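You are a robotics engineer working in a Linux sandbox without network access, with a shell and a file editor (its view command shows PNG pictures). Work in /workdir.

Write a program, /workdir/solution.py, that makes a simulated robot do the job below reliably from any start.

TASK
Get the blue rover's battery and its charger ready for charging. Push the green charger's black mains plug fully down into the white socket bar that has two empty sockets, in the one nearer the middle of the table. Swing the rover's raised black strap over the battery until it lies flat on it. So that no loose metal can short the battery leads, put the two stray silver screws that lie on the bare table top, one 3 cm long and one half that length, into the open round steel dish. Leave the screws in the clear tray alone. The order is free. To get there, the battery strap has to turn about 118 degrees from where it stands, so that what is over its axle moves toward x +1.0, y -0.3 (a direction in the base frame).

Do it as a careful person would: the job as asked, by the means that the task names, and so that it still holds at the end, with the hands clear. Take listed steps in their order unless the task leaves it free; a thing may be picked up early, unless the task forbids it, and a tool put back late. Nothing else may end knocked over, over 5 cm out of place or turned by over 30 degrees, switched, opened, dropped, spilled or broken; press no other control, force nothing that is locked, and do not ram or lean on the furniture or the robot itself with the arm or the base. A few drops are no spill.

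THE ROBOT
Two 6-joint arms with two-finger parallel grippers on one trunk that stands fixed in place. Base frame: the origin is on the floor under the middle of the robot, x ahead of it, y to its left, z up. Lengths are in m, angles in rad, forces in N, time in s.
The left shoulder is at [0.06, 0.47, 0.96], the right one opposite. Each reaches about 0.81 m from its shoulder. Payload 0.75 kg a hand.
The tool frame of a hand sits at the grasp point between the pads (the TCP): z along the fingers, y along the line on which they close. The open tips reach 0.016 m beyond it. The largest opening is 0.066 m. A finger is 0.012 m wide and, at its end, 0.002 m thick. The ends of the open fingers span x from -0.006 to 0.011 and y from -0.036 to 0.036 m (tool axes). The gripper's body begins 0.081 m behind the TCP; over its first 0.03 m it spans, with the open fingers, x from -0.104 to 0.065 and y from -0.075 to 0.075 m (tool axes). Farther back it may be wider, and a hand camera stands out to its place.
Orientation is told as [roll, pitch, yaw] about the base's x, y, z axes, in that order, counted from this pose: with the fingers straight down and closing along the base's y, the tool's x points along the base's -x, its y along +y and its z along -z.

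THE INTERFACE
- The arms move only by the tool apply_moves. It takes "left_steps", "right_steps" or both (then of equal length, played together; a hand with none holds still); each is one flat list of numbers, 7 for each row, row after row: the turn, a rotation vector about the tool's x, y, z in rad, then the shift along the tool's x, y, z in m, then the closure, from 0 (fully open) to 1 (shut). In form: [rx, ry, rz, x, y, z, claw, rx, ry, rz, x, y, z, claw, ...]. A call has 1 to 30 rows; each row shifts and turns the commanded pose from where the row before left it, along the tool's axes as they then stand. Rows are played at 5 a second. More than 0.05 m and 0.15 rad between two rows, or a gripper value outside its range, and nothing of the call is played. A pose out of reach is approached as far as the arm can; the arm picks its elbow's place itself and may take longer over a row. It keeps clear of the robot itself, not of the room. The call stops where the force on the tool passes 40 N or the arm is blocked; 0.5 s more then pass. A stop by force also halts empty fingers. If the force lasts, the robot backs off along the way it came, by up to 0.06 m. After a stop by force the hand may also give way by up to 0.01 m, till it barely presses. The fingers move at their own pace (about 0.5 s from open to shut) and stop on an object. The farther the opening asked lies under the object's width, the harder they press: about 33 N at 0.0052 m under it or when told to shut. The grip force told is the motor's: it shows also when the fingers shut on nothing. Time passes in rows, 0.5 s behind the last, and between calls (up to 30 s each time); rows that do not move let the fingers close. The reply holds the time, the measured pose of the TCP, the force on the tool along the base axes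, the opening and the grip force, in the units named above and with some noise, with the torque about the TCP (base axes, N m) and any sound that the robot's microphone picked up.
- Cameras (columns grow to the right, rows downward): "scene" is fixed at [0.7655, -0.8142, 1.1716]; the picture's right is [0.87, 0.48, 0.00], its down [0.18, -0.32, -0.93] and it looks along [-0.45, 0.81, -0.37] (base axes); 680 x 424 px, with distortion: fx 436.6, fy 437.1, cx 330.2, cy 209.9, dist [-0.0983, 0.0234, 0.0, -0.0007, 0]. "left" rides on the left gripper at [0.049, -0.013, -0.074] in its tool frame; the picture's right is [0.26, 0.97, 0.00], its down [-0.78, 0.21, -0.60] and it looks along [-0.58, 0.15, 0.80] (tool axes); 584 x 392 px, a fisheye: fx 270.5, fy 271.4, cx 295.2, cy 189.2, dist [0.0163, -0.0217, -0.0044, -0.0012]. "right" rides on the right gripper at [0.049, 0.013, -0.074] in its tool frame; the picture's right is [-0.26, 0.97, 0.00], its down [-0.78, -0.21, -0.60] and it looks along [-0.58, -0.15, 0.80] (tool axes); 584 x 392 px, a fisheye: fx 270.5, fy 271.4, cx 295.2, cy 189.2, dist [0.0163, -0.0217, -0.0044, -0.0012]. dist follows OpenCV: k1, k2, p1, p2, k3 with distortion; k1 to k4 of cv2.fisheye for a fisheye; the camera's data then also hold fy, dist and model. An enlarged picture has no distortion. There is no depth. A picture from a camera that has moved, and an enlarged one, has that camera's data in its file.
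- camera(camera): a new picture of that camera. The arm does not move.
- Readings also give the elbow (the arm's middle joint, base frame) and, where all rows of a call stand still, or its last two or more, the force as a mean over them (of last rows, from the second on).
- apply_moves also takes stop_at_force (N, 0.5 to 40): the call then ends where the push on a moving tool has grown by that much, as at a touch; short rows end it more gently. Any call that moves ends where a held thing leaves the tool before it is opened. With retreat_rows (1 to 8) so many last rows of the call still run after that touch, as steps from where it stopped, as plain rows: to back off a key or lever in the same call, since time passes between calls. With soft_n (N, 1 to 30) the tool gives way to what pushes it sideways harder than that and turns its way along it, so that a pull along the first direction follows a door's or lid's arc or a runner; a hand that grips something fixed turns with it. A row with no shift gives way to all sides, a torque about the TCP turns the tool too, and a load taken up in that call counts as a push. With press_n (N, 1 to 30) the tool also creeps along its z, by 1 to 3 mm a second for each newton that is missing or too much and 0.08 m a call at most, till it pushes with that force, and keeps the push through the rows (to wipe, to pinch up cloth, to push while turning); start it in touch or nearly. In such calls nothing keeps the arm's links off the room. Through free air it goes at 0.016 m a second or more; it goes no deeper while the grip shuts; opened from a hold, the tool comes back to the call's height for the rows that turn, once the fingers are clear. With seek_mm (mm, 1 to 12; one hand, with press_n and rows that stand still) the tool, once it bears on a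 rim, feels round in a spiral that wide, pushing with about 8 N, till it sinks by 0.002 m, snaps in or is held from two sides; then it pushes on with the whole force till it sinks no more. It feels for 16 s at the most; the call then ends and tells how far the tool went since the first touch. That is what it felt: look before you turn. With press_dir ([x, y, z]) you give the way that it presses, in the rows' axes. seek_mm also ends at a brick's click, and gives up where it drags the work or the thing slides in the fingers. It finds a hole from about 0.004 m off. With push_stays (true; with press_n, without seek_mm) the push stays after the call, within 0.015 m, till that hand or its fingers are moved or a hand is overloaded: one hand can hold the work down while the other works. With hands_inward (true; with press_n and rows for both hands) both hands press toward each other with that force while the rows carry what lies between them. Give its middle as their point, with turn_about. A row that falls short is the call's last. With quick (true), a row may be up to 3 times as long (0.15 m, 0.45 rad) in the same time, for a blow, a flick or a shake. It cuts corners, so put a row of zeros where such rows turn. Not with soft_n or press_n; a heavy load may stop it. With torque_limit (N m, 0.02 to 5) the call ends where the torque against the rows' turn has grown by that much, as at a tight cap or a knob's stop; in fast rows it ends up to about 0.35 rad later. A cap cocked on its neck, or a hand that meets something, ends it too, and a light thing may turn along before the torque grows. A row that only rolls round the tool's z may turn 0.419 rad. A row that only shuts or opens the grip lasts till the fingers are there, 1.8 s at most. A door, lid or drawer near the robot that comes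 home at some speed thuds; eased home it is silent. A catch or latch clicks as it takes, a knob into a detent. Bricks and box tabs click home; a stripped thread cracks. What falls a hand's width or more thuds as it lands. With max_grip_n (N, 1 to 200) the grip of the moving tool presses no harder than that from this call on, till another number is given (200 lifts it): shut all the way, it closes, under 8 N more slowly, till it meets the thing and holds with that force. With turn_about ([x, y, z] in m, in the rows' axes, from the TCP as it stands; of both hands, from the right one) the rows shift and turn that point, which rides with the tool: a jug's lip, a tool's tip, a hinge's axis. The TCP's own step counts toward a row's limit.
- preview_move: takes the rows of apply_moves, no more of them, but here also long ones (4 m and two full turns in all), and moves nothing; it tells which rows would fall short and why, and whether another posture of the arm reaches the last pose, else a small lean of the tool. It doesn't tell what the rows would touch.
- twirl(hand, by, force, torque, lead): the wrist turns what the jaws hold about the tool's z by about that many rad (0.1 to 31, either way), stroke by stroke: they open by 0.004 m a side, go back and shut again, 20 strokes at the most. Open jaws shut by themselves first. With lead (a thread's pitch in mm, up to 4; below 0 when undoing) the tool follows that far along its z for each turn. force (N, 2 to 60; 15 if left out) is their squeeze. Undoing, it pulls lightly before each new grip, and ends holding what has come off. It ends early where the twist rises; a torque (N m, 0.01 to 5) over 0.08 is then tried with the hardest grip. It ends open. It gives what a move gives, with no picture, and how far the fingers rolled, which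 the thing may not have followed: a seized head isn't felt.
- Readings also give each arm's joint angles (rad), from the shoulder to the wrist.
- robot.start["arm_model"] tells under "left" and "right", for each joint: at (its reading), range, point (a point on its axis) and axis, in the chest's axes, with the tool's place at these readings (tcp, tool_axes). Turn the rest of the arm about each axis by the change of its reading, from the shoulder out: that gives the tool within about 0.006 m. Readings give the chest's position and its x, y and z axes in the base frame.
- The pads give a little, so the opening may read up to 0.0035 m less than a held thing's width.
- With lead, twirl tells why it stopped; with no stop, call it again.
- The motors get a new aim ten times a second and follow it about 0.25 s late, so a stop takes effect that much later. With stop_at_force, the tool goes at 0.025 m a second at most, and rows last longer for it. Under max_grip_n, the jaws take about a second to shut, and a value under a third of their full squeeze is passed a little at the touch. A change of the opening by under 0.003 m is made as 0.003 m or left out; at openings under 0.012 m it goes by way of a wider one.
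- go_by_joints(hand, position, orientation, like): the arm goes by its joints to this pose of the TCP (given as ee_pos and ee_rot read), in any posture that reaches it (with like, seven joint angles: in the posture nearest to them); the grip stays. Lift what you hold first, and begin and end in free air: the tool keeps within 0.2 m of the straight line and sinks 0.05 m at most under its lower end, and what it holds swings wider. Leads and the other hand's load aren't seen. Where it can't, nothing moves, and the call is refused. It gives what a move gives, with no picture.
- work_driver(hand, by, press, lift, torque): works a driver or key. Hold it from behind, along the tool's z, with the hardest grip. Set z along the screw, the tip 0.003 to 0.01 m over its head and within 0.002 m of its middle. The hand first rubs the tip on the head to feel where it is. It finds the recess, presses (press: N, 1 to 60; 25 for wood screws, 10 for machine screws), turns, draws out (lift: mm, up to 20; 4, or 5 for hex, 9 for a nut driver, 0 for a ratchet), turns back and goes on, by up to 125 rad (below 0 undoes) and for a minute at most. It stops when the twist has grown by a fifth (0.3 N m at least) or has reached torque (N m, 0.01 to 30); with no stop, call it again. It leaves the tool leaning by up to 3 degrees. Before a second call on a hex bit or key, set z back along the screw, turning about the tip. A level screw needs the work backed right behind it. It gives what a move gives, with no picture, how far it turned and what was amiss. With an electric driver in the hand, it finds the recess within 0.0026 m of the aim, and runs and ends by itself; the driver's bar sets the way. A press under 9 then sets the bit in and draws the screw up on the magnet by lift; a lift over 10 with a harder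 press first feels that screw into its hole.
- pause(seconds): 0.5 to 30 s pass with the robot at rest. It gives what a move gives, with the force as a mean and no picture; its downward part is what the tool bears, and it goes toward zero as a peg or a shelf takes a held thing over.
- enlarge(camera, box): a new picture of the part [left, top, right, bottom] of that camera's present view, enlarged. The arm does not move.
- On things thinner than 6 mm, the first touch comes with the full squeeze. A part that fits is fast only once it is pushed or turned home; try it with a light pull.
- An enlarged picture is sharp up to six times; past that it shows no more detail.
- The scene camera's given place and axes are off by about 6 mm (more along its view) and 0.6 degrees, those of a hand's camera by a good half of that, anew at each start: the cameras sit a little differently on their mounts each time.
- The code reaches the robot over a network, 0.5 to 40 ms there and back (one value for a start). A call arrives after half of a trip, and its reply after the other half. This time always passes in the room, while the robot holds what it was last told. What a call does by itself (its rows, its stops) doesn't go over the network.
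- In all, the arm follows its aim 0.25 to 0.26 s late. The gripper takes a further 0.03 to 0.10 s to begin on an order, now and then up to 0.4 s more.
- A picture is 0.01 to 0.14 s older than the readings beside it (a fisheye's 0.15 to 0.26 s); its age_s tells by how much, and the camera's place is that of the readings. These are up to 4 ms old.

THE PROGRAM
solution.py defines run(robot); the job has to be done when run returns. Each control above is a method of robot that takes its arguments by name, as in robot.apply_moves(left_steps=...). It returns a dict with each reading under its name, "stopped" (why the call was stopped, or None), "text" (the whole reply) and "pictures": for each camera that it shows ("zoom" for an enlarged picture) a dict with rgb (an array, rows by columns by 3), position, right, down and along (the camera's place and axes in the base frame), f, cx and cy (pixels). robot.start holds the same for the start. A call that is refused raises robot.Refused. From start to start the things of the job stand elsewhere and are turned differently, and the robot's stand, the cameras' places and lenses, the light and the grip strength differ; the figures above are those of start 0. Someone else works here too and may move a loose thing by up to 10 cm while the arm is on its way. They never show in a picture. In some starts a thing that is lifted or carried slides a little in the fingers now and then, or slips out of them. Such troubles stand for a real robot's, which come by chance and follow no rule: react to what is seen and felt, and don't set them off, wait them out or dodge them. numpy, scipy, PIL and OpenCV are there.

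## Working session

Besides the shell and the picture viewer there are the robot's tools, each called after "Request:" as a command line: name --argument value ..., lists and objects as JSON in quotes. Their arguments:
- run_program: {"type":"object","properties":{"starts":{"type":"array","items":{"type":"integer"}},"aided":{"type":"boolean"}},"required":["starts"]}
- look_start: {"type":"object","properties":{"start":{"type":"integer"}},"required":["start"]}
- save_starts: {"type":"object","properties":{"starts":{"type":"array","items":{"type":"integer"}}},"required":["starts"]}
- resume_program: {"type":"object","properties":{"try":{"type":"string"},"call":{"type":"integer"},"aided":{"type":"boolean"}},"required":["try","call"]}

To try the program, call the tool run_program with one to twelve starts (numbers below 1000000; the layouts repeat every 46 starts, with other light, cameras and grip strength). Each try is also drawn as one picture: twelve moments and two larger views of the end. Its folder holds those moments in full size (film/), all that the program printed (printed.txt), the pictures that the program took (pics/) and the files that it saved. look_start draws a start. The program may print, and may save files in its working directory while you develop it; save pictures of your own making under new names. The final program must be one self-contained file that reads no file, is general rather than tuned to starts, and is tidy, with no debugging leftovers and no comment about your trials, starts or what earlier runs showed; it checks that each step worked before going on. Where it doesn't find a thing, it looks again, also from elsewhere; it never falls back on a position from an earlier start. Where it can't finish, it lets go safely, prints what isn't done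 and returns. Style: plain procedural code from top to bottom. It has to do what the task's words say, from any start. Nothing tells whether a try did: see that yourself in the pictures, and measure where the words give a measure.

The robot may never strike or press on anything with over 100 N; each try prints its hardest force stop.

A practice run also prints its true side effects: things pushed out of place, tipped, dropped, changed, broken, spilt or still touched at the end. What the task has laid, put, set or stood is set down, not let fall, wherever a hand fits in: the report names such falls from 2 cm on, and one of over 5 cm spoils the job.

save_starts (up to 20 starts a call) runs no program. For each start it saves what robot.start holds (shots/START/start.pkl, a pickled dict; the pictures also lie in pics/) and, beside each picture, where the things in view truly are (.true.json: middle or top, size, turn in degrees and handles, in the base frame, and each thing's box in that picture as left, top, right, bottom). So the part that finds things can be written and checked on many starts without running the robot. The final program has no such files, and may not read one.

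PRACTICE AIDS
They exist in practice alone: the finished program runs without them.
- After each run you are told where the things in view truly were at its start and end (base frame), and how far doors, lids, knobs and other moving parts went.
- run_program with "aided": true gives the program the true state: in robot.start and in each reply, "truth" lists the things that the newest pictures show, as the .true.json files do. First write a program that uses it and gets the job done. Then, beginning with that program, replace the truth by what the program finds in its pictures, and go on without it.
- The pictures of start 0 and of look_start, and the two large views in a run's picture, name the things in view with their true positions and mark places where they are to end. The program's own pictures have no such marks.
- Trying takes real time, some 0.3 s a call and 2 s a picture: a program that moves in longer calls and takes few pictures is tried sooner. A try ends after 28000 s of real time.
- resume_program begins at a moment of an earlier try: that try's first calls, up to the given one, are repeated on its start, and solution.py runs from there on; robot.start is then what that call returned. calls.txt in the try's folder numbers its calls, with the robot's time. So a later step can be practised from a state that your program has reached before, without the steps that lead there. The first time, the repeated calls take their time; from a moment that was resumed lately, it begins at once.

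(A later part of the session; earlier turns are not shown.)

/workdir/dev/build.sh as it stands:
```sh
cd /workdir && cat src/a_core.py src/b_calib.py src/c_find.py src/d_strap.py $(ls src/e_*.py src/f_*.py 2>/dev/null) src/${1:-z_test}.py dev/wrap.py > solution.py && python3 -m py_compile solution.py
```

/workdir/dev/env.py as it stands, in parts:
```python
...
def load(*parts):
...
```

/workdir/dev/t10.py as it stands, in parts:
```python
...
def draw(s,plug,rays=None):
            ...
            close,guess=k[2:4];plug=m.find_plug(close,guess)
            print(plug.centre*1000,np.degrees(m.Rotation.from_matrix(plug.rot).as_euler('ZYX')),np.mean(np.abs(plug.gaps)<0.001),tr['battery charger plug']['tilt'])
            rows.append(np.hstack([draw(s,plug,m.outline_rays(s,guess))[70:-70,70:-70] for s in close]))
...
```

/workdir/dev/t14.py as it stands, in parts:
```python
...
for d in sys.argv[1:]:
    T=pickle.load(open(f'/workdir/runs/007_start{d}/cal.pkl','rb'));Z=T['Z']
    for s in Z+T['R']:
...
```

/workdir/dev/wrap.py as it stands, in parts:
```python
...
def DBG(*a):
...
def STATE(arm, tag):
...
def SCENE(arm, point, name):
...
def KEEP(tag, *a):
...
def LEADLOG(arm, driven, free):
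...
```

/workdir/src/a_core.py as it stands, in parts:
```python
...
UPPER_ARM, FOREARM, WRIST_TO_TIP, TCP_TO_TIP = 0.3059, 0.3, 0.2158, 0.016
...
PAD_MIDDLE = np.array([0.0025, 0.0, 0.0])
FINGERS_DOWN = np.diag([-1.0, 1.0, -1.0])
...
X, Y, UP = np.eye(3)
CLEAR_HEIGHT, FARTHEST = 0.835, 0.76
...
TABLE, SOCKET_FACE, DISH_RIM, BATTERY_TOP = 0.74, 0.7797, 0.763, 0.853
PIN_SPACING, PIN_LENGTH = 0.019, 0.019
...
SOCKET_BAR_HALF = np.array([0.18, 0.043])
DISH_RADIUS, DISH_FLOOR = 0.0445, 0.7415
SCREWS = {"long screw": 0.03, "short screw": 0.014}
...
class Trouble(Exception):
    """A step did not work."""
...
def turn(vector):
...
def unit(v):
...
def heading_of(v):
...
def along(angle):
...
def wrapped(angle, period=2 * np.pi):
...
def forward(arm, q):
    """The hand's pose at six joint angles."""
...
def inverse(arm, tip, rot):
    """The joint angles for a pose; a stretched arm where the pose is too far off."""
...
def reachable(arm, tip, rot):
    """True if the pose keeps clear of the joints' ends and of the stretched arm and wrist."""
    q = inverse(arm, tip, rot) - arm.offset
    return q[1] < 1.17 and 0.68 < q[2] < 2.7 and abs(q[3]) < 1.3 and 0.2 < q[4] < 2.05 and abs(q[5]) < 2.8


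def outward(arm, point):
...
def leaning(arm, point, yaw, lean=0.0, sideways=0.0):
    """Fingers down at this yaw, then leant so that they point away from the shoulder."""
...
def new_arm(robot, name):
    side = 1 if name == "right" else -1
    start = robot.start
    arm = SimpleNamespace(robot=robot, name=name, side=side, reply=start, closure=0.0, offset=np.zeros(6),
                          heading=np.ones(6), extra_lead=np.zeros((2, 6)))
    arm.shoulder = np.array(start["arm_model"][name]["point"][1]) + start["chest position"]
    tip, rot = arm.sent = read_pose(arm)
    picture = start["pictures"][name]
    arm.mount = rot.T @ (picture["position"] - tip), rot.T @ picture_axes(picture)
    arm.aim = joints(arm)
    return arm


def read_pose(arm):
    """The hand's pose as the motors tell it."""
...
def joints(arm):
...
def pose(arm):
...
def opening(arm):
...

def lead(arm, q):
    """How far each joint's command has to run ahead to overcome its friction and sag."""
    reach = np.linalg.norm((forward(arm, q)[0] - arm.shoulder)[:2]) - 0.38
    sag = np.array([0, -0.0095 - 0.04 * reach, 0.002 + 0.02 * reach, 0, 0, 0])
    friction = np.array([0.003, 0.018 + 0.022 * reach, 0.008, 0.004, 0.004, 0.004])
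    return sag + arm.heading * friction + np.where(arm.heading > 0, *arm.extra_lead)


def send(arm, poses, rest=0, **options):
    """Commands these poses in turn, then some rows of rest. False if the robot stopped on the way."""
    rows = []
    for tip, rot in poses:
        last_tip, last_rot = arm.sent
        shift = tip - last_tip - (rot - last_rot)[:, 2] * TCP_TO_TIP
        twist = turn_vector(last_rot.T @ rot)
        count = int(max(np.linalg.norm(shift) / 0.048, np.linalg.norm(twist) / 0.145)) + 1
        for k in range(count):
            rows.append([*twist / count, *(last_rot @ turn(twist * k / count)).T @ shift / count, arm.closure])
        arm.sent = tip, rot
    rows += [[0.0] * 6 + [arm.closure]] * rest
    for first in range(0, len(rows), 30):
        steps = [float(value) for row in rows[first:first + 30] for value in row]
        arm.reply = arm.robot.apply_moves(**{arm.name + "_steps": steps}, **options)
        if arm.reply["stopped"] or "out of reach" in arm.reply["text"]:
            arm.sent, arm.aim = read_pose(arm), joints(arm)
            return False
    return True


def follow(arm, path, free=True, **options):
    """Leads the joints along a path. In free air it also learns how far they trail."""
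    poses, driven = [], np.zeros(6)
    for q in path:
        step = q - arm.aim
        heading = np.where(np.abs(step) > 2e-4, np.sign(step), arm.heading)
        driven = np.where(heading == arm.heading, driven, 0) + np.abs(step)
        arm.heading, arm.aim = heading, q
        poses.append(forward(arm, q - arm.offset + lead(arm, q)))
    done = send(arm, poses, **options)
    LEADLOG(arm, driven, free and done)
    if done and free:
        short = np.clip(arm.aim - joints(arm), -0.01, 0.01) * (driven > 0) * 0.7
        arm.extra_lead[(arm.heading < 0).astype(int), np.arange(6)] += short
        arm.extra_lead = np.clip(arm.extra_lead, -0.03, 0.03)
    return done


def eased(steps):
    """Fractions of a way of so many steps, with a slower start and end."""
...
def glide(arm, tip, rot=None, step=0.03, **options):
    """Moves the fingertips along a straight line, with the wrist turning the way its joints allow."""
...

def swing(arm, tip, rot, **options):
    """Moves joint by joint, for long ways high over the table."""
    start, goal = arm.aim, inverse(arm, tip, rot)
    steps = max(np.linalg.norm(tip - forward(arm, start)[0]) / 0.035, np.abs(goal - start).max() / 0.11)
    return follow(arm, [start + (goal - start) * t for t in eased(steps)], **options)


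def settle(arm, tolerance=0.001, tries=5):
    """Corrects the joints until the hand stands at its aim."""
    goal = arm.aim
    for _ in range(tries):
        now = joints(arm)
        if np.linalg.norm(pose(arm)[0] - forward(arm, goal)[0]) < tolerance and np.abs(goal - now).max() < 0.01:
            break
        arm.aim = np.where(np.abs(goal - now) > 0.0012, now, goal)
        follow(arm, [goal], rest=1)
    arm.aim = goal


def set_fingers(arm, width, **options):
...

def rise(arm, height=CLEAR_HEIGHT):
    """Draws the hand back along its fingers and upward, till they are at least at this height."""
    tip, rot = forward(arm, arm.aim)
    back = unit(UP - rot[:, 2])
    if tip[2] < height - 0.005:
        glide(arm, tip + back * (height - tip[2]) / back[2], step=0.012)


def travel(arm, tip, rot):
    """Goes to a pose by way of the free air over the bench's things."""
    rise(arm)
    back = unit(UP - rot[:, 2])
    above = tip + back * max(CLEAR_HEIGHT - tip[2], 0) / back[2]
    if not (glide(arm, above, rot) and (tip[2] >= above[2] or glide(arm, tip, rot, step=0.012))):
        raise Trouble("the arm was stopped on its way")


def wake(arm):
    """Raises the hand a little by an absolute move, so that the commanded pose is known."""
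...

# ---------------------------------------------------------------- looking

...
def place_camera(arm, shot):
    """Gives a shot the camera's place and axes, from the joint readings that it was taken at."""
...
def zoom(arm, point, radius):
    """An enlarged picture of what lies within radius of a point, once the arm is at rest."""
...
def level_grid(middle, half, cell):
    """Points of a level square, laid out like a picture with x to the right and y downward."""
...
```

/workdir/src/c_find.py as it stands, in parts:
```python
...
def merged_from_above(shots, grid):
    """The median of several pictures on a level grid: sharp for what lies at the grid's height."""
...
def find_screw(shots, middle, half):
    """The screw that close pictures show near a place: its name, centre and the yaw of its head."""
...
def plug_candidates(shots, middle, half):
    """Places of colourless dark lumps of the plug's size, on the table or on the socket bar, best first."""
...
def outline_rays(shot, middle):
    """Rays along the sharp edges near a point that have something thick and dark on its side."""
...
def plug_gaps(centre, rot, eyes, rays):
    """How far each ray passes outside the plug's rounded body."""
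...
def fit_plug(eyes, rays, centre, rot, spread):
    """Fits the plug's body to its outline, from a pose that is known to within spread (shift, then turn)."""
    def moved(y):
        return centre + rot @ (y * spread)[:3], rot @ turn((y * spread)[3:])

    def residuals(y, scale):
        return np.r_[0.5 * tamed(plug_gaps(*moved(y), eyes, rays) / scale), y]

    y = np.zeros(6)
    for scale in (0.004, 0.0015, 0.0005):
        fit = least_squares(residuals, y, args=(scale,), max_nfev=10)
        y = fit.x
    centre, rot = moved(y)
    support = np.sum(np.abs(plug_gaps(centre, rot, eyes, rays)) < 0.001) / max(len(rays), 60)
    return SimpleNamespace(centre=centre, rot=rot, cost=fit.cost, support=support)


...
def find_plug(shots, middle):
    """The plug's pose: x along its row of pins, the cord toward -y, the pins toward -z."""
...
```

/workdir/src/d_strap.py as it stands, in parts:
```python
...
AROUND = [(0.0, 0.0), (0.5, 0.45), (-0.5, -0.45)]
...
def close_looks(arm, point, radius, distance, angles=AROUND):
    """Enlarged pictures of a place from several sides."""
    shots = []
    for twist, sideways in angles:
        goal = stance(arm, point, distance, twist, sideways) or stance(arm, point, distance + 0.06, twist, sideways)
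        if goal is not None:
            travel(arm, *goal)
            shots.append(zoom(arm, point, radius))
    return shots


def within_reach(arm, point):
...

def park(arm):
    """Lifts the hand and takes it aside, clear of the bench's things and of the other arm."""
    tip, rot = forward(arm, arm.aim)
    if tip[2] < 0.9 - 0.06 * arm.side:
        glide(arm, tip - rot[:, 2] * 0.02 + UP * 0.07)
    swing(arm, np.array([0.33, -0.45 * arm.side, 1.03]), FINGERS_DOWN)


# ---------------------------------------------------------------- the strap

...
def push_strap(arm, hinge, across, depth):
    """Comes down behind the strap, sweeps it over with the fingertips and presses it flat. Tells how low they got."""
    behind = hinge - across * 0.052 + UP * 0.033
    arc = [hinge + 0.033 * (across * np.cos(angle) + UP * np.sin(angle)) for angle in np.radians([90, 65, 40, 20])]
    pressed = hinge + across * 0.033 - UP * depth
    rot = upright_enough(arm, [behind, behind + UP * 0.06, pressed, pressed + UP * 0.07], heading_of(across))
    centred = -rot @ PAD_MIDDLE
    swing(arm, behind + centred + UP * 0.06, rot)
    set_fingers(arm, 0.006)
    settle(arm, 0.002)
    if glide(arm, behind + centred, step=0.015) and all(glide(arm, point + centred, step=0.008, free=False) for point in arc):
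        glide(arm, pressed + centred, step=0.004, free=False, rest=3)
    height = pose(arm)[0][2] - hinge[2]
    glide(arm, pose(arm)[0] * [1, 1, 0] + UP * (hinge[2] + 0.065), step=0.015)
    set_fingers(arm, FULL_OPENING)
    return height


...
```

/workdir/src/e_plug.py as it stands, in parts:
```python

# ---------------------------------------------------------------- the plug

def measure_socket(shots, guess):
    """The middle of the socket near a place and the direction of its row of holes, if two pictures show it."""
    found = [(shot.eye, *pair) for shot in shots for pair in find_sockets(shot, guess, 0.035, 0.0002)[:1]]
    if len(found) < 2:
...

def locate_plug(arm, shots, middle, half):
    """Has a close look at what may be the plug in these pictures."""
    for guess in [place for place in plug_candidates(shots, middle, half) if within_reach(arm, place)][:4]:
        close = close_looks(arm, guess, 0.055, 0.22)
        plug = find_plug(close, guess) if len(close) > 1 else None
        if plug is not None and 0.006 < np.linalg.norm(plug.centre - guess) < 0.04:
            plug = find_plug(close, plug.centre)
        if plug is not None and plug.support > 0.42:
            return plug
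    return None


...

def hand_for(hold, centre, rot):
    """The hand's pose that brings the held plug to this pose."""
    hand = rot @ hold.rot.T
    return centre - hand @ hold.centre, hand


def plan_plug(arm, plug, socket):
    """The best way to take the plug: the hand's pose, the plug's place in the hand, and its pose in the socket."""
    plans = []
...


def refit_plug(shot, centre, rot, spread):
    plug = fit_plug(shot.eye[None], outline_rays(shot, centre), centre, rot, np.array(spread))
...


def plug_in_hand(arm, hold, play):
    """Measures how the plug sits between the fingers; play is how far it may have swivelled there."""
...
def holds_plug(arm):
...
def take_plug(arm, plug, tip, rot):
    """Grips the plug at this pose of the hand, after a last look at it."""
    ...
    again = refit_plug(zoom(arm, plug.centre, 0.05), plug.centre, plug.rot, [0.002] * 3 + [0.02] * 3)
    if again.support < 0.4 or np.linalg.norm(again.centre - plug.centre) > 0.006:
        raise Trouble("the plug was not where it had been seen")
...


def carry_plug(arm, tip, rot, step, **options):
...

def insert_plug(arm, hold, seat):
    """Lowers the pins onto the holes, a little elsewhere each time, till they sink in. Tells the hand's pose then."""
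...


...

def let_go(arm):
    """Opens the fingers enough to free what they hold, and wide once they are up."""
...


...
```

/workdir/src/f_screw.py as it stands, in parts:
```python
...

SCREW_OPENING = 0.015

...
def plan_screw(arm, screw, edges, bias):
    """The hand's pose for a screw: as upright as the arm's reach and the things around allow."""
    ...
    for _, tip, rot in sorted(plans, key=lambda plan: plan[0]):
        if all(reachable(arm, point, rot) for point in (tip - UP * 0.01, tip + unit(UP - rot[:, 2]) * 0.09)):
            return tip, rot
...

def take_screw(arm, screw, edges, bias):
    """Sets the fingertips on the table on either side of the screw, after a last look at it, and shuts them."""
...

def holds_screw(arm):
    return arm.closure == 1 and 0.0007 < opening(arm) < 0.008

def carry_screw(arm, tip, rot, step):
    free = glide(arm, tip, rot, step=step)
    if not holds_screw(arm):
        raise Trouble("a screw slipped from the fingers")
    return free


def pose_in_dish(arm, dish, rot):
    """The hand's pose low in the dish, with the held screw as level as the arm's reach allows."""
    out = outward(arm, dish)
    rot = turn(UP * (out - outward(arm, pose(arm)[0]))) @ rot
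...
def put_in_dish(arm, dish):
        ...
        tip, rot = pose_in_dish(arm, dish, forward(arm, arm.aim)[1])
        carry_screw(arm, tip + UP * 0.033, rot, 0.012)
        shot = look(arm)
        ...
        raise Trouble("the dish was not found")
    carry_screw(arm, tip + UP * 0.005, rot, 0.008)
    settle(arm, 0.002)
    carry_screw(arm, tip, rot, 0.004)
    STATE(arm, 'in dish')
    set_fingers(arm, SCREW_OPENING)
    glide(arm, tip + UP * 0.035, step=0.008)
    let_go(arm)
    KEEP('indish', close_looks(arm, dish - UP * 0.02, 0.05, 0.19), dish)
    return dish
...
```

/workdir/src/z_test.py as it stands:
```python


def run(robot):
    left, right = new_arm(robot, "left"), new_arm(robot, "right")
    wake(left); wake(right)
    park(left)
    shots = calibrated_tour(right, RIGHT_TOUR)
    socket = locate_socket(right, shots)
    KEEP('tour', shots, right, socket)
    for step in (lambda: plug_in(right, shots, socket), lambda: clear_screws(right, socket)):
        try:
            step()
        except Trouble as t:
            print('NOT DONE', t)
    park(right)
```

View /workdir/dev/a.png

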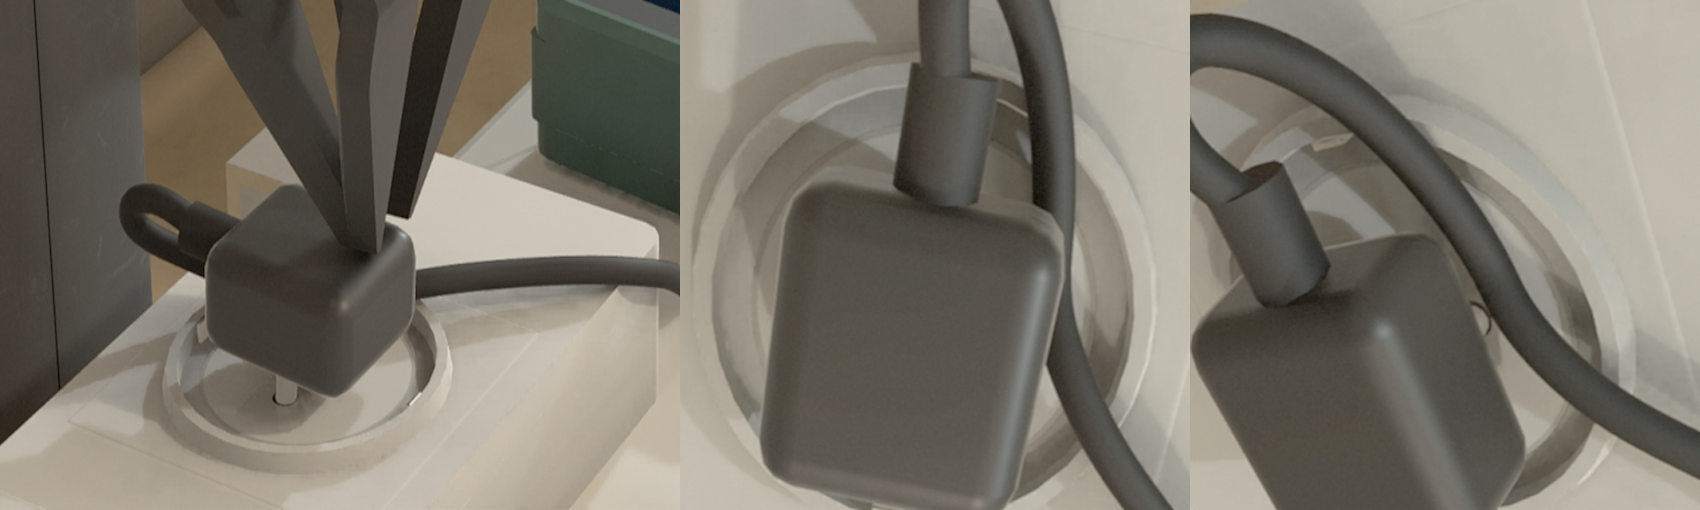

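```bash
cd /workdir/dev && python3 - <<'E'
from env import *
import cv2
m=load('a_core','b_calib','c_find')
ims=[]
for d in '0 1 3 4 5 8 13 28'.split():
    T=pickle.load(open(f'/workdir/runs/007_start{d}/cal.pkl','rb'));Z=T['R']
    for s in Z: s.opening=0.066;m.place_camera(T['right'],s)
    so=np.array(T['truth']['socket']['centre']);g=m.level_grid(np.array([so[0]+0.1,so[1]+0.09,0.755]),0.18,0.0009)
    im=m.merged_from_above(Z,g)[::-1].copy();p=T['truth']['battery charger plug']
    cv2.putText(im,f"{d} yaw {p['yaw']}",(5,20),0,0.6,(0,255,0),2);ims.append(im)
cv2.imwrite('a.png',np.vstack([np.hstack(ims[:4]),np.hstack(ims[4:8])])[...,::-1])
import json
for s in range(30):
    T={}
    for f in glob.glob(f'/workdir/shots/{s}/pics/*.true.json'):
        for t in json.load(open(f))['things']: T[t['name']]=t
    if 'socket' in T and 'battery charger plug' in T:
        p=T['battery charger plug'];print(s,(np.array(p['centre'])-T['socket']['centre'])[:2],p['yaw'],p['tilt'],end=' | ')
E
```

```text
0 [0.11 0.08] -20.0 2 | 1 [0.15 0.07] -173.0 2 | 2 [0.13 0.01] 48.0 1 | 3 [ 0.13 -0.  ] 118.0 0 | 4 [0.13 0.06] 52.0 2 | 5 [0.15 0.03] -136.0 4 | 6 [0.15 0.08] -4.0 1 | 7 [0.11 0.06] -2.0 2 | 8 [0.1  0.01] 15.0 3 | 9 [0.11 0.08] 104.0 1 | 10 [0.14 0.11] -101.0 1 | 11 [0.12 0.06] -39.0 2 | 12 [0.12 0.1 ] 85.0 1 | 13 [0.22 0.14] -100.0 2 | 14 [0.19 0.14] -128.0 1 | 15 [0.12 0.1 ] -167.0 1 | 16 [ 0.12 -0.  ] -164.0 3 | 17 [0.14 0.07] -25.0 2 | 18 [0.17 0.16] 54.0 0 | 19 [0.12 0.05] 90.0 0 | 20 [0.21 0.12] 84.0 6 | 21 [ 0.13 -0.01] 88.0 0 | 22 [0.12 0.1 ] -7.0 1 | 23 [0.14 0.09] -157.0 0 | 24 [0.13 0.07] 134.0 1 | 25 [0.19 0.  ] 96.0 2 | 26 [0.12 0.05] 90.0 0 | 27 [0.12 0.05] 90.0 2 | 28 [0.13 0.17] 180.0 23 | 29 [0.12 0.1 ] -75.0 1 | 
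```

View /workdir/dev/a.png

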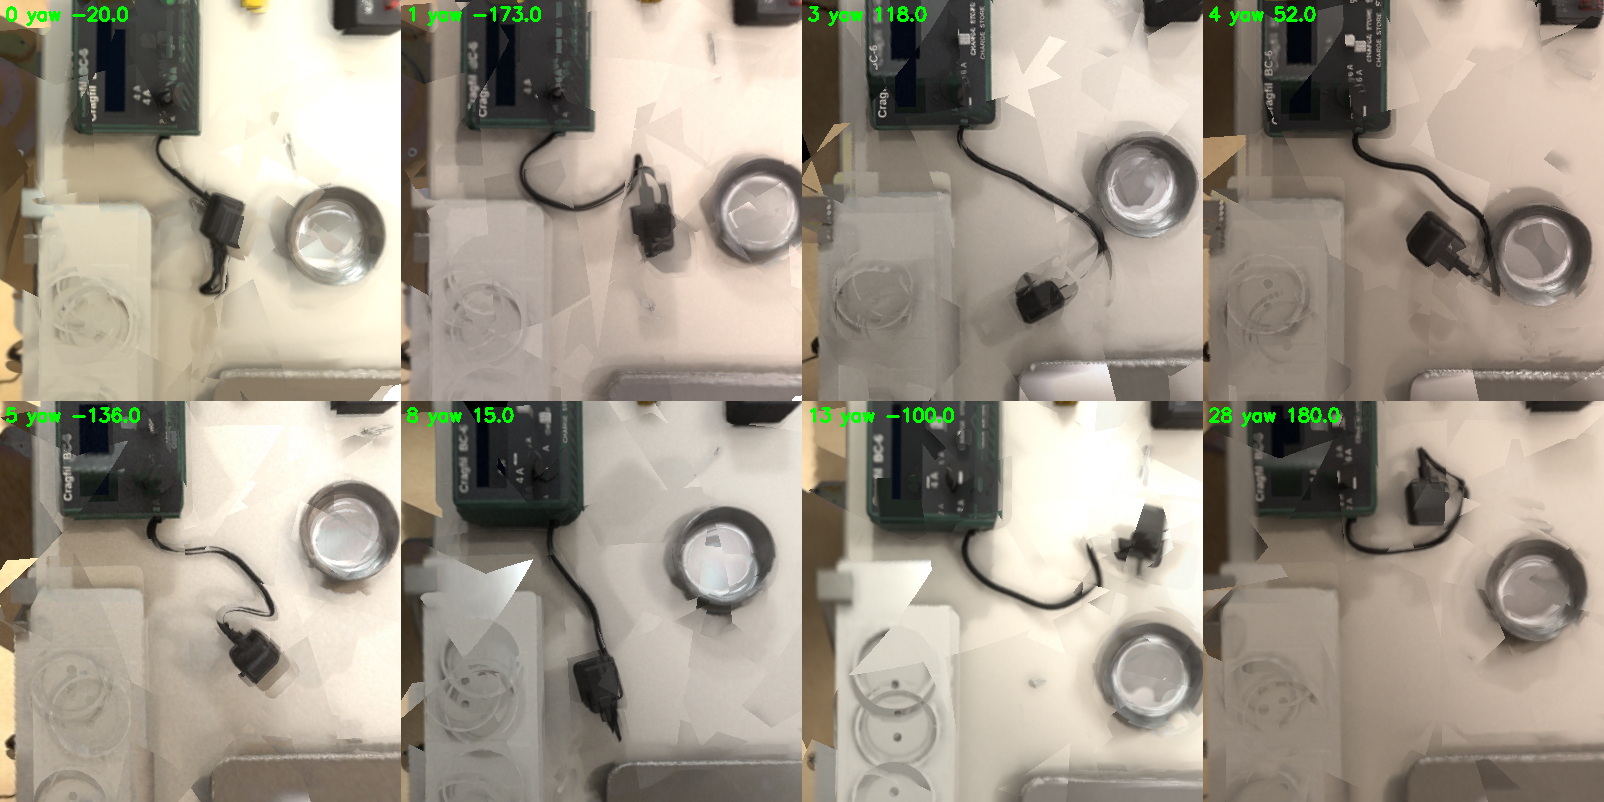

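```bash
cd /workdir/dev && python3 - <<'E'
from env import *
import re
for d in ('011_start1','011_start0','010_start1','010_start0','008_start0'):
    P=pickle.load(open(f'../runs/{d}/calls.pkl','rb'));log=P[1]
    keys=set()
    for i,(n,k,r) in enumerate(log):
        keys|=set(r)
        for l in r.get('text','').split('\n'):
            if re.search('sound|click|thud|heard|micro',l): print(d,i,l)
print(keys)
log=pickle.load(open(f'../runs/011_start1/calls.pkl','rb'))[1]
for i in (194,230,268): print(log[i][2]['text'].split('\n')[-1])
for i in range(192,197): print(i,log[i][0],np.array(log[i][1].get('right_steps',[])).reshape(-1,7)[:,3:6].sum(0)*1000,log[i][2].get('right_ee_pos'),log[i][2].get('right_joint angles'))
E
```

```text
011_start1 92 heard: snap
010_start1 91 heard: snap
{'taken', 'chest position', 'left_moment', 'truth', 'text', 'left_grip_width', 'right_elbow', 'right_ee_pos', 't', 'stopped', 'right_joint angles', 'right_grip_width', 'left_elbow', 'right_mean force', 'left_ee_pos', "left joints allow a turn about the tool's z of", '3.45 times; it has an f, cx and cy of its own', 'left_joint angles', 'left_gripper_force', '3.46 times; it has an f, cx and cy of its own', 'left_ee_rot', 'left_mean force', 'right_gripper_force', 'right_moment', 'left_wrist_force', 'right_ee_rot', 'right_wrist_force', 'chest axes'}
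stopped in row 1 (right hand): the force on the tool passed its limit at 40 N (the readings are from after the stop); the commanded pose is now the measured one
stopped in row 1 (right hand): the force on the tool passed its limit at 40 N (the readings are from after the stop); the commanded pose is now the measured one
stopped in row 14 (right hand): the force on the tool passed its limit at 40 N (the readings are from after the stop); the commanded pose is now the measured one
192 apply_moves [ 5.17  6.3  16.42] [0.6102, -0.0706, 0.7642] [0.599, 1.141, 0.0, 0.745, 0.15, 0.75, -1.22]
193 enlarge [0. 0. 0.] None None
194 apply_moves [0. 0. 0.] [0.6109, -0.0713, 0.7619] [0.595, 1.15, 0.0, 0.735, 0.155, 0.757, -1.225]
195 apply_moves [-18.4  -27.93 -71.52] [0.6036, -0.0786, 0.824] [0.593, 0.962, 0.0, 0.911, 0.154, 0.73, -1.223]
196 enlarge [0. 0. 0.] None None
```

```bash
cd /workdir/dev && grep -E '^(9[0-9]|[1-3][0-9][0-9]) ' ../runs/011_start0/dbg.txt | cut -c1-110 | head -30; cat > t17.py <<'E'
from env import *
import cv2
from t10 import m,draw
m.DBG=lambda *a:None
rows=[]
for a in sys.argv[1:]:
    d,*calls=a.split(':')
    st,log,tr,K,_=pickle.load(open(f'../runs/{d}/calls.pkl','rb'));seen=set()
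    for k in K:
        if k[0]=='plug' and str(k[1]) in calls and k[1] not in seen:
            seen.add(k[1]);close,guess=k[2:4];plug=m.find_plug(close,guess)
            print(k[1],guess*1000,plug.centre*1000,np.degrees(m.Rotation.from_matrix(plug.rot).as_euler('ZYX')),plug.support)
            rows.append(np.hstack([cv2.resize(draw(s,plug,m.outline_rays(s,guess)),(400,400),interpolation=cv2.INTER_AREA) for s in (close*2)[:3]]))
cv2.imwrite('a.png',np.vstack(rows)[...,::-1])
E
```

```text
90 TROUBLE the plug did not go fully home
109 plug [ 0.4101 -0.314   0.7972] [-90.3   0.9  -3.2] 0.3889
109 plug [ 0.4101 -0.3139  0.7974] [-90.6   1.6  -3.3] 0.4156
118 plug [ 0.4103 -0.3138  0.7972] [-90.7 -12.7  -2. ] 0.3578
118 plug [ 0.41   -0.314   0.7979] [-90.6   3.5  -3. ] 0.3956
127 plug [ 0.4638 -0.1518  0.7684] [-91.4   7.7   7.9] 0.2267
127 plug [ 0.4638 -0.1472  0.7738] [-97.1   4.4 -17.7] 0.2311
136 plug [ 0.4633 -0.1522  0.7684] [-92.    8.7  11.2] 0.2156
136 plug [ 0.4647 -0.1431  0.776 ] [177.1 -14.1  -4.2] 0.2133
136 TROUBLE the plug was not found
179 plug [ 0.4094 -0.314   0.7967] [-91.5  -3.3  -6.5] 0.3089
179 plug [ 0.4099 -0.3138  0.7974] [-90.6  -0.5  -3.6] 0.4089
197 plug [ 0.4098 -0.3138  0.7976] [-90.6   1.9  -4.3] 0.4267
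197 plug [ 0.4099 -0.3138  0.7977] [-90.8   2.2  -3.5] 0.3778
206 plug [ 0.6404 -0.042   0.7718] [178.4   6.3   1.8] 0.2178
206 plug [ 0.6418 -0.0424  0.7692] [-178.7    7.5   -9.1] 0.2111
206 TROUBLE the plug was not found
249 plug [ 0.4099 -0.3143  0.7968] [-89.8  -7.6  -3.5] 0.3667
249 plug [ 0.4101 -0.314   0.7975] [-90.9   0.2  -4.2] 0.42
258 plug [0.3038 0.0357 0.7941] [179.5  60.9   0.4] 0.7367
258 plug [0.3038 0.033  0.7941] [178.8  60.9  -0.3] 0.6792
258 TROUBLE the plug lies where it cannot be taken
295 plug [ 0.4004 -0.0872  0.8288] [ 67.8  -5.8 -12. ] 0.1067
295 plug [ 0.3991 -0.0831  0.8377] [75.8 24.3 -2.3] 0.1911
304 plug [0.3899 0.09   0.8355] [113.7  36.1  13.2] 0.5205
304 plug [0.384  0.0965 0.8473] [120.8  35.3 -64.8] 0.493
304 TROUBLE the plug lies where it cannot be taken
350 TROUBLE the plug was not found
393 plug [ 0.4099 -0.314   0.797 ] [-90.7 -11.7  -2.9] 0.3133
393 plug [ 0.41   -0.3138  0.7976] [-90.7   0.8  -2.9] 0.44
```

```bash
cd /workdir && python3 - <<'E'
def cut(s,a,b,new):
    i=s.index(a);j=s.index(b,i) if b else len(s)
    return s[:i]+new+s[j:]
s=open('src/a_core.py').read()
s=s.replace("DISH_RADIUS, DISH_FLOOR = 0.0445, 0.7415","DISH_RADIUS, DISH_FLOOR = 0.0445, 0.7467")
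s=s.replace("0.68 < q[2]","0.72 < q[2]")
s=s.replace("heading=np.ones(6), extra_lead=np.zeros((2, 6)))","heading=np.ones(6), extra_lead=np.zeros((2, 6)), in_step=False, heard=\"\")")
s=cut(s,"def lead(","def send(",'''def sag_and_friction(arm, q):
    """How far each joint's command has to run ahead against its sag, and against its friction."""
    reach = np.linalg.norm((forward(arm, q)[0] - arm.shoulder)[:2]) - 0.38
    return (np.array([0, -0.0095 - 0.04 * reach, 0.002 + 0.02 * reach, 0, 0, 0]),
            np.array([0.003, 0.018 + 0.022 * reach, 0.008, 0.004, 0.004, 0.004]))


def lead(arm, q):
    sag, friction = sag_and_friction(arm, q)
    return sag + arm.heading * friction + np.where(arm.heading > 0, *arm.extra_lead)


''')
s=s.replace('''        if arm.reply["stopped"] or "out of reach" in arm.reply["text"]:
            arm.sent, arm.aim = read_pose(arm), joints(arm)
            return False''','''        arm.heard += "".join(arm.reply["text"].partition("heard:")[2].splitlines()[:1])
        if arm.reply["stopped"] or "out of reach" in arm.reply["text"]:
            DBG('stop', arm.reply["text"].splitlines()[-1][:110])
            arm.aim, arm.in_step = joints(arm), False
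            arm.sent = forward(arm, arm.aim - arm.offset + sag_and_friction(arm, arm.aim)[0])
            return False''')
s=s.replace("    if done and free:\n","    if done and free and arm.in_step:\n").replace("LEADLOG(arm, driven, free and done)","LEADLOG(arm, driven, free and done and arm.in_step)")
s=cut(s,"def swing(","def settle(",'''def swing(arm, tip, rot, step=0.035):
    """Moves joint by joint, without letting the fingertips sink below both ends of the way."""
    start, goal = arm.aim, inverse(arm, tip, rot)
    start_tip = forward(arm, start)[0]
    path = []
    for t in eased(max(np.linalg.norm(tip - start_tip), 0.32 * np.abs(goal - start).max()) / step):
        between, turned = forward(arm, start + (goal - start) * t)
        path.append(inverse(arm, between + UP * max(min(tip[2], start_tip[2]) - between[2], 0), turned))
    return follow(arm, path)


''')
s=cut(s,"def rise(","# ---------------------------------------------------------------- looking",'''def get_in_step(arm, tip, rot):
    """Goes to a pose by an absolute move in free air, after which the commanded pose is known again."""
    q = inverse(arm, tip, rot)
    tip, rot = arm.sent = forward(arm, q - arm.offset + sag_and_friction(arm, q)[0])
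    angles = Rotation.from_matrix(rot @ FINGERS_DOWN).as_euler("xyz")
    arm.reply = arm.robot.go_by_joints(hand=arm.name, position=(tip - rot[:, 2] * TCP_TO_TIP).tolist(),
                                       orientation=angles.tolist(), like=np.insert(q - arm.offset, 2, 0).tolist())
    arm.aim, arm.in_step = joints(arm), not arm.reply["stopped"]


def way_back(rot):
    """The direction in which the hand draws back from its work, scaled to rise by one."""
    return (UP - rot[:, 2]) / (1 - rot[2, 2])


def rise(arm):
    """Draws the hand back into the free air over the bench's things."""
    for _ in range(3):
        tip, rot = forward(arm, arm.aim)
        if tip[2] > CLEAR_HEIGHT - 0.01 or glide(arm, tip + way_back(rot) * (CLEAR_HEIGHT - tip[2]), step=0.012):
            break
    if not arm.in_step:
        tip, rot = pose(arm)
        get_in_step(arm, tip + way_back(rot) * 0.01, rot)


def travel(arm, tip, rot):
    """Goes to a pose by way of the free air, and more slowly if the joints' friction sets off a stop."""
    above = tip + way_back(rot) * max(CLEAR_HEIGHT - tip[2], 0)
    for step in (0.035, 0.018, 0.01):
        rise(arm)
        if swing(arm, above, rot, step) and (tip[2] >= above[2] or glide(arm, tip, rot, step=step / 3)):
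            return
    raise Trouble("the arm was stopped on its way")


''')
open('src/a_core.py','w').write(s)

s=open('src/c_find.py').read()
s=s.replace('''    support = np.sum(np.abs(plug_gaps(centre, rot, eyes, rays)) < 0.001) / max(len(rays), 60)
''','''    views, view = np.unique(eyes, axis=0, return_inverse=True)
    sector = heading_of((rays - unit(centre - eyes)).T) // (np.pi / 10) + 20 * view.ravel()
    support = len(set(sector[np.abs(plug_gaps(centre, rot, eyes, rays)) < 0.001])) / (20 * len(views))
''')
s=s.replace('''    """Fits the plug's body to its outline, from a pose that is known to within spread (shift, then turn)."""''','''    """Fits the plug's body to its outline, from a pose that is known to within spread (shift, then turn).

    The fit's support is the share of the body's outline that was seen.
    """''').replace("[:150]","[:200]")
open('src/c_find.py','w').write(s)

s=open('src/d_strap.py').read()
s=s.replace('''            rise(arm)
            swing(arm, *goal)
''','''            travel(arm, *goal)
''')
s=cut(s,"def park(","# ----",'''def park(arm):
    """Takes the hand aside, clear of the bench's things and of the other arm."""
    rise(arm)
    tip, rot = forward(arm, arm.aim)
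    swing(arm, tip + way_back(rot) * max(0.93 - tip[2], 0.0), rot)
    travel(arm, np.array([0.33, -0.45 * arm.side, 1.03]), FINGERS_DOWN)


''')
s=s.replace("    swing(arm, behind + centred + UP * 0.06, rot)","    travel(arm, behind + centred + UP * 0.06, rot)")
open('src/d_strap.py','w').write(s)

s=open('src/e_plug.py').read()
s=cut(s,"def locate_plug(","def hand_for(",'''def locate_plug(arm, shots, socket, middle, half):
    """Has a close look at what may be the plug in these pictures."""
    on_bench = [place for place in plug_candidates(shots, middle, half)
                if within_reach(arm, place) and place[0] > socket.centre[0] - 0.05]
    for guess in on_bench[:4]:
        close = close_looks(arm, guess, 0.055, 0.22)
        plug = find_plug(close, guess) if len(close) > 1 else None
        if plug is not None and 0.006 < np.linalg.norm(plug.centre - guess) < 0.04:
            plug = find_plug(close, plug.centre)
        if plug is not None and plug.support > 0.7 and TABLE + 0.008 < plug.centre[2] < SOCKET_FACE + 0.042:
            return plug
    return None


def seated_pose(socket):
    """The plug's centre and axes when it is fully home, with its cord toward the table, where it has slack."""
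    return socket.centre + UP * 0.012, turn(UP * heading_of(socket.row * np.sign(socket.row[1])))


''')
s=cut(s,"def plan_plug(","def refit_plug(",'''def plan_plug(arm, plug, seat):
    """The best way to take the plug: the hand's pose, and the plug's place in the hand."""
    plans = []
    for flip, pitch, roll in product((0, np.pi), np.arange(-8, 9) * 0.1, np.arange(-3, 4) * 0.08):
        in_hand = (turn(X * pitch) @ turn(UP * flip) @ FINGERS_DOWN @ turn(UP * np.pi / 2)).T
        hold = SimpleNamespace(centre=PAD_MIDDLE - UP * 0.004, rot=in_hand)
        grasp, plugged = hand_for(hold, plug.centre, plug.rot @ turn(Y * roll)), hand_for(hold, *seat)
        leans = np.arccos(np.clip([-grasp[1][2, 2], -plugged[1][2, 2]], -1, 1))
        if leans.max() < 0.85 and all(reachable(arm, tip + UP * up, rot) for tip, rot in (grasp, plugged) for up in (-0.005, 0.06)):
            first, last = inverse(arm, *grasp)[5], inverse(arm, *plugged)[5]
            cost = leans @ [1, 1.5] + 3 * abs(roll) + 0.2 * abs(last - first - 0.3) + 0.1 * (abs(first) + abs(last))
            plans.append((cost, grasp, hold))
    if not plans:
        raise Trouble("the plug lies where it cannot be taken")
    return min(plans, key=lambda plan: plan[0])[1:]


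''')
s=s.replace("again.support < 0.4 or","again.support < 0.6 or")
s=cut(s,"def insert_plug(","def let_go(",'''def push_home(arm, tip, carried):
    """Pushes down ever harder, till the plug snaps home or the robot's force limit is reached."""
    arm.heard = ""
    for depth in (0.004, 0.009, 0.013, 0.017, 0.022):
        free = glide(arm, tip - UP * depth, step=0.002, free=False)
        STATE(arm, 'push %.1f %s' % ((pose(arm)[0] - tip)[2] * 1000, arm.heard))
        if "snap" in arm.heard or not free or carried and not holds_plug(arm):
            break
    left = (pose(arm)[0] - tip)[2]
    glide(arm, tip + UP * left, step=0.004, free=False)
    return "snap" in arm.heard and left < 0.005, left


def find_holes(arm, hold, seat):
    """Lowers the pins onto the holes, a little elsewhere each time, till they sink in. Tells the hand's goal."""
    for attempt, (across, lengthwise) in enumerate([(0, 0), (0, 0), (0, 1.5), (0, -1.5), (1.3, 0), (-1.3, 0), (0, 3), (0, -3)]):
        tip, rot = hand_for(hold, *seat)
        carry_plug(arm, tip + UP * PLUG_LIFT, rot, 0.012)
        hold = plug_in_hand(arm, hold, 0.1 if attempt else 0.05)
        tip, rot = hand_for(hold, *seat)
        tip = tip + seat[1] @ [across, lengthwise, 0] * 0.001
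        carry_plug(arm, tip + UP * (PIN_LENGTH + 0.003), rot, 0.004)
        settle(arm, 0.0006)
        STATE(arm, 'above')
        carry_plug(arm, tip + UP * 0.009, rot, 0.002, free=False, rest=1)
        STATE(arm, 'in %.1f' % ((pose(arm)[0] - tip)[2] * 1000))
        if (pose(arm)[0] - tip)[2] < 0.0155:
            return tip
    raise Trouble("the pins did not find the holes")


def insert_plug(arm, hold, seat):
    """Brings the plug in nose first, so that its cord trails behind. True if it snapped home in the hand."""
    for _ in range(3):
        tip, rot = hand_for(hold, *seat)
        carry_plug(arm, forward(arm, arm.aim)[0] * [1, 1, 0] + UP * (tip[2] + PLUG_LIFT), None, 0.008)
        carry_plug(arm, tip + UP * PLUG_LIFT + seat[1] @ [0.04, -0.1, 0], rot, 0.02)
        snapped, left = push_home(arm, find_holes(arm, hold, seat), True)
        if snapped or left < 0.001:
            return snapped
    raise Trouble("the plug did not go fully home")


def press_plug(arm, socket):
    """Pushes on the plug's back with the fingertips. True if it snaps home or lies that low already."""
    rot = leaning(arm, socket.centre, 0.0)
    back = socket.centre + UP * 0.024 - rot @ PAD_MIDDLE
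    travel(arm, back + UP * 0.02, rot)
    set_fingers(arm, 0.012)
    settle(arm)
    snapped, left = push_home(arm, back, False)
    return snapped or -0.005 < left < 0.0015


def plug_once(arm, plug, socket):
    seat = seated_pose(socket)
    if np.linalg.norm(plug.centre - seat[0]) < 0.006 and press_plug(arm, socket):
        return
    let_go(arm)
    grasp, hold = plan_plug(arm, plug, seat)
    DBG('plug grasp', inverse(arm, *grasp).round(2), inverse(arm, *hand_for(hold, *seat)).round(2))
    take_plug(arm, plug, *grasp)
    try:
        snapped = insert_plug(arm, hold, seat)
    except Trouble:
        if holds_plug(arm):
            travel(arm, *grasp)
        raise
    let_go(arm)
    if not snapped and not press_plug(arm, socket):
        raise Trouble("the plug did not go fully home")


''')
s=s.replace("locate_plug(arm, shots, middle, half)\n        try","locate_plug(arm, shots, socket, middle, half)\n        try")
s=s.replace("# ---------------------------------------------------------------- the plug\n","# ---------------------------------------------------------------- the plug\n\nPLUG_LIFT = 0.036\n\n")
open('src/e_plug.py','w').write(s)

s=open('src/f_screw.py').read()
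s=s.replace("SCREW_OPENING = 0.015","SCREW_OPENING = 0.013")
s=s.replace("tip + unit(UP - rot[:, 2]) * 0.09)","tip + way_back(rot) * 0.09)")
s=s.replace("for point in (tip - UP * 0.01,","for point in (tip,")
s=cut(s,"def take_screw(","def holds_screw(",'''def touch_table(arm, tip):
    """Lowers the fingertips in small steps, till they stay behind their aim because they are on the table."""
    rot = forward(arm, arm.aim)[1]
    way = -UP - 0.15 * along(outward(arm, tip))
    corners = PAD_MIDDLE + [[x, y * (opening(arm) / 2 + 0.002), 0] for x in (-0.0055, 0.0055) for y in (-1, 1)]
    tip = tip * [1, 1, 0] + UP * (TABLE - np.min(corners @ rot[2]))
    glide(arm, tip - way * 0.014, step=0.008)
    settle(arm)
    glide(arm, tip - way * 0.006, step=0.003)
    trail = pose(arm)[0] - forward(arm, arm.aim)[0]
    STATE(arm, 'over screw')
    for depth in np.arange(-0.002, 0.0101, 0.002):
        free = glide(arm, tip + way * depth - trail * [1, 1, 0], step=0.003, free=False)
        STATE(arm, 'touch %.1f' % ((pose(arm)[0] - tip)[2] * 1000))
        if not free or (pose(arm)[0] - forward(arm, arm.aim)[0] - trail)[2] > 0.0028:
            break
    return way


def take_screw(arm, screw, edges, bias):
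    """Sets the fingertips on the table on either side of the screw, after a last look at it, and shuts them."""
    tip, rot = plan_screw(arm, screw, edges, bias)
    DBG('lean', np.degrees(np.arcsin(rot[2, :2])).round(), inverse(arm, tip, rot).round(2))
    travel(arm, tip + way_back(rot) * 0.04, rot)
    settle(arm, 0.002)
    again = find_screw([zoom(arm, screw.centre, 0.032)], screw.centre, 0.008)
    if again is None or again.name != screw.name or abs(wrapped(again.yaw - screw.yaw, np.pi)) > 0.3:
        raise Trouble(f"the {screw.name} was not where it had been seen")
    tip = tip + (again.centre - screw.centre) / 2
    set_fingers(arm, SCREW_OPENING)
    way = touch_table(arm, tip)
    SCENE(arm, tip, screw.name)
    arm.closure = 1.0
    glide(arm, forward(arm, arm.aim)[0] + way * 0.005 * abs(rot[2, 1]), step=0.001, free=False, rest=4, max_grip_n=6)
    STATE(arm, 'soft')
    set_fingers(arm, 0.0, max_grip_n=200)
    STATE(arm, 'shut %.1f' % ((pose(arm)[0] - tip)[2] * 1000))
    SCENE(arm, tip, screw.name)
    glide(arm, tip + way_back(rot) * 0.042, step=0.006)
    STATE(arm, 'lifted')
    if not holds_screw(arm):
        raise Trouble(f"the {screw.name} was not gripped")


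''')
s=cut(s,"def carry_screw(","def pose_in_dish(",'''def carry_screw(arm, tip, rot, step):
    for pace in (1, 0.5):
        free = swing(arm, tip, rot, step * pace)
        if not holds_screw(arm):
            raise Trouble("a screw slipped from the fingers")
        if free:
            return


''')
s=s.replace("carry_screw(arm, tip + UP * 0.033, rot, 0.012)","carry_screw(arm, tip + UP * 0.028, rot, 0.015)")
s=s.replace('''    carry_screw(arm, tip + UP * 0.005, rot, 0.008)
    settle(arm, 0.002)
    carry_screw(arm, tip, rot, 0.004)
''','''    carry_screw(arm, tip, rot, 0.005)
''')
s=s.replace('''    glide(arm, tip + UP * 0.035, step=0.008)
''','''    glide(arm, tip + UP * 0.028, step=0.008)
''')
s=s.replace("KEEP('indish', close_looks(arm, dish - UP * 0.02, 0.05, 0.19), dish)","KEEP('indish', close_looks(arm, dish - UP * 0.015, 0.05, 0.19, AROUND[:2]), dish)")
open('src/f_screw.py','w').write(s)
s=open('src/z_test.py').read()
s=s.replace("    wake(left); wake(right)\n","    rise(left); rise(right)\n")
open('src/z_test.py','w').write(s)
E
sh dev/build.sh; cd dev; python3 - <<'E'
from env import *
m=load('a_core','b_calib','c_find')
m.DBG=lambda *a:None
for d in ('011_start0','011_start1'):
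    st,log,tr,K,_=pickle.load(open(f'../runs/{d}/calls.pkl','rb'))
    for k in K:
        if k[0]=='plug':
            p=m.find_plug(k[2],k[3]);print(k[1],len(k[2]),(p.centre*1000).round(),round(p.support,2),end=' | ')
        if k[0]=='refit':
            p=m.fit_plug(k[2].eye[None],m.outline_rays(k[2],k[3]),k[4].centre,k[4].rot,np.ones(6)*.001);print('refit',p.support,end=' | ')
    print()
r=log[50][2] if 'right_ee_pos' in log[50][2] else log[49][2]
arm=m.new_arm(types.SimpleNamespace(start=st),'right');arm.reply=r;print(m.joints(arm),r['right_joint angles'])
arm=m.new_arm(types.SimpleNamespace(start=st),'left');print(m.joints(arm),st['left_joint angles'])
E
```

```text
54 3 [ 523. -233.  771.] 0.98 | 54 3 [ 523. -233.  771.] 0.97 | refit 0.95 | refit 0.65 | 109 3 [ 410. -314.  797.] 0.82 | 109 3 [ 410. -314.  797.] 0.9 | 118 3 [ 410. -314.  798.] 0.88 | 118 3 [ 410. -314.  798.] 0.88 | 127 3 [ 464. -152.  768.] 0.58 | 127 3 [ 466. -145.  777.] 0.5 | 136 3 [ 463. -152.  768.] 0.55 | 136 3 [ 465. -144.  779.] 0.53 | 179 3 [ 410. -314.  797.] 0.75 | 179 3 [ 410. -314.  797.] 0.88 | 197 3 [ 410. -314.  797.] 0.9 | 197 3 [ 410. -314.  798.] 0.92 | 206 3 [640. -42. 771.] 0.5 | 206 3 [641. -42. 771.] 0.52 | 249 3 [ 410. -314.  797.] 0.83 | 249 3 [ 410. -314.  798.] 0.9 | 258 3 [307.  36. 789.] 0.33 | 258 3 [304.  34. 794.] 0.3 | 295 3 [413. -92. 807.] 0.43 | 295 3 [399. -85. 841.] 0.32 | 304 3 [390.  90. 836.] 0.18 | 304 3 [384.  96. 848.] 0.17 | 393 3 [ 410. -314.  797.] 0.78 | 393 3 [ 410. -314.  798.] 0.97 | refit 0.7 | 
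54 3 [ 546. -246.  772.] 0.97 | refit 0.95 | refit 0.65 | 
[ 0.17  0.91  0.75  0.43  1.66 -0.81] [0.169, 0.915, 0.0, 0.752, 0.428, 1.658, -0.806]
[ 0.91  0.34  1.29 -0.    1.53  0.91] [0.915, 0.339, 0.0, 1.286, 0.0, 1.532, 0.911]
```

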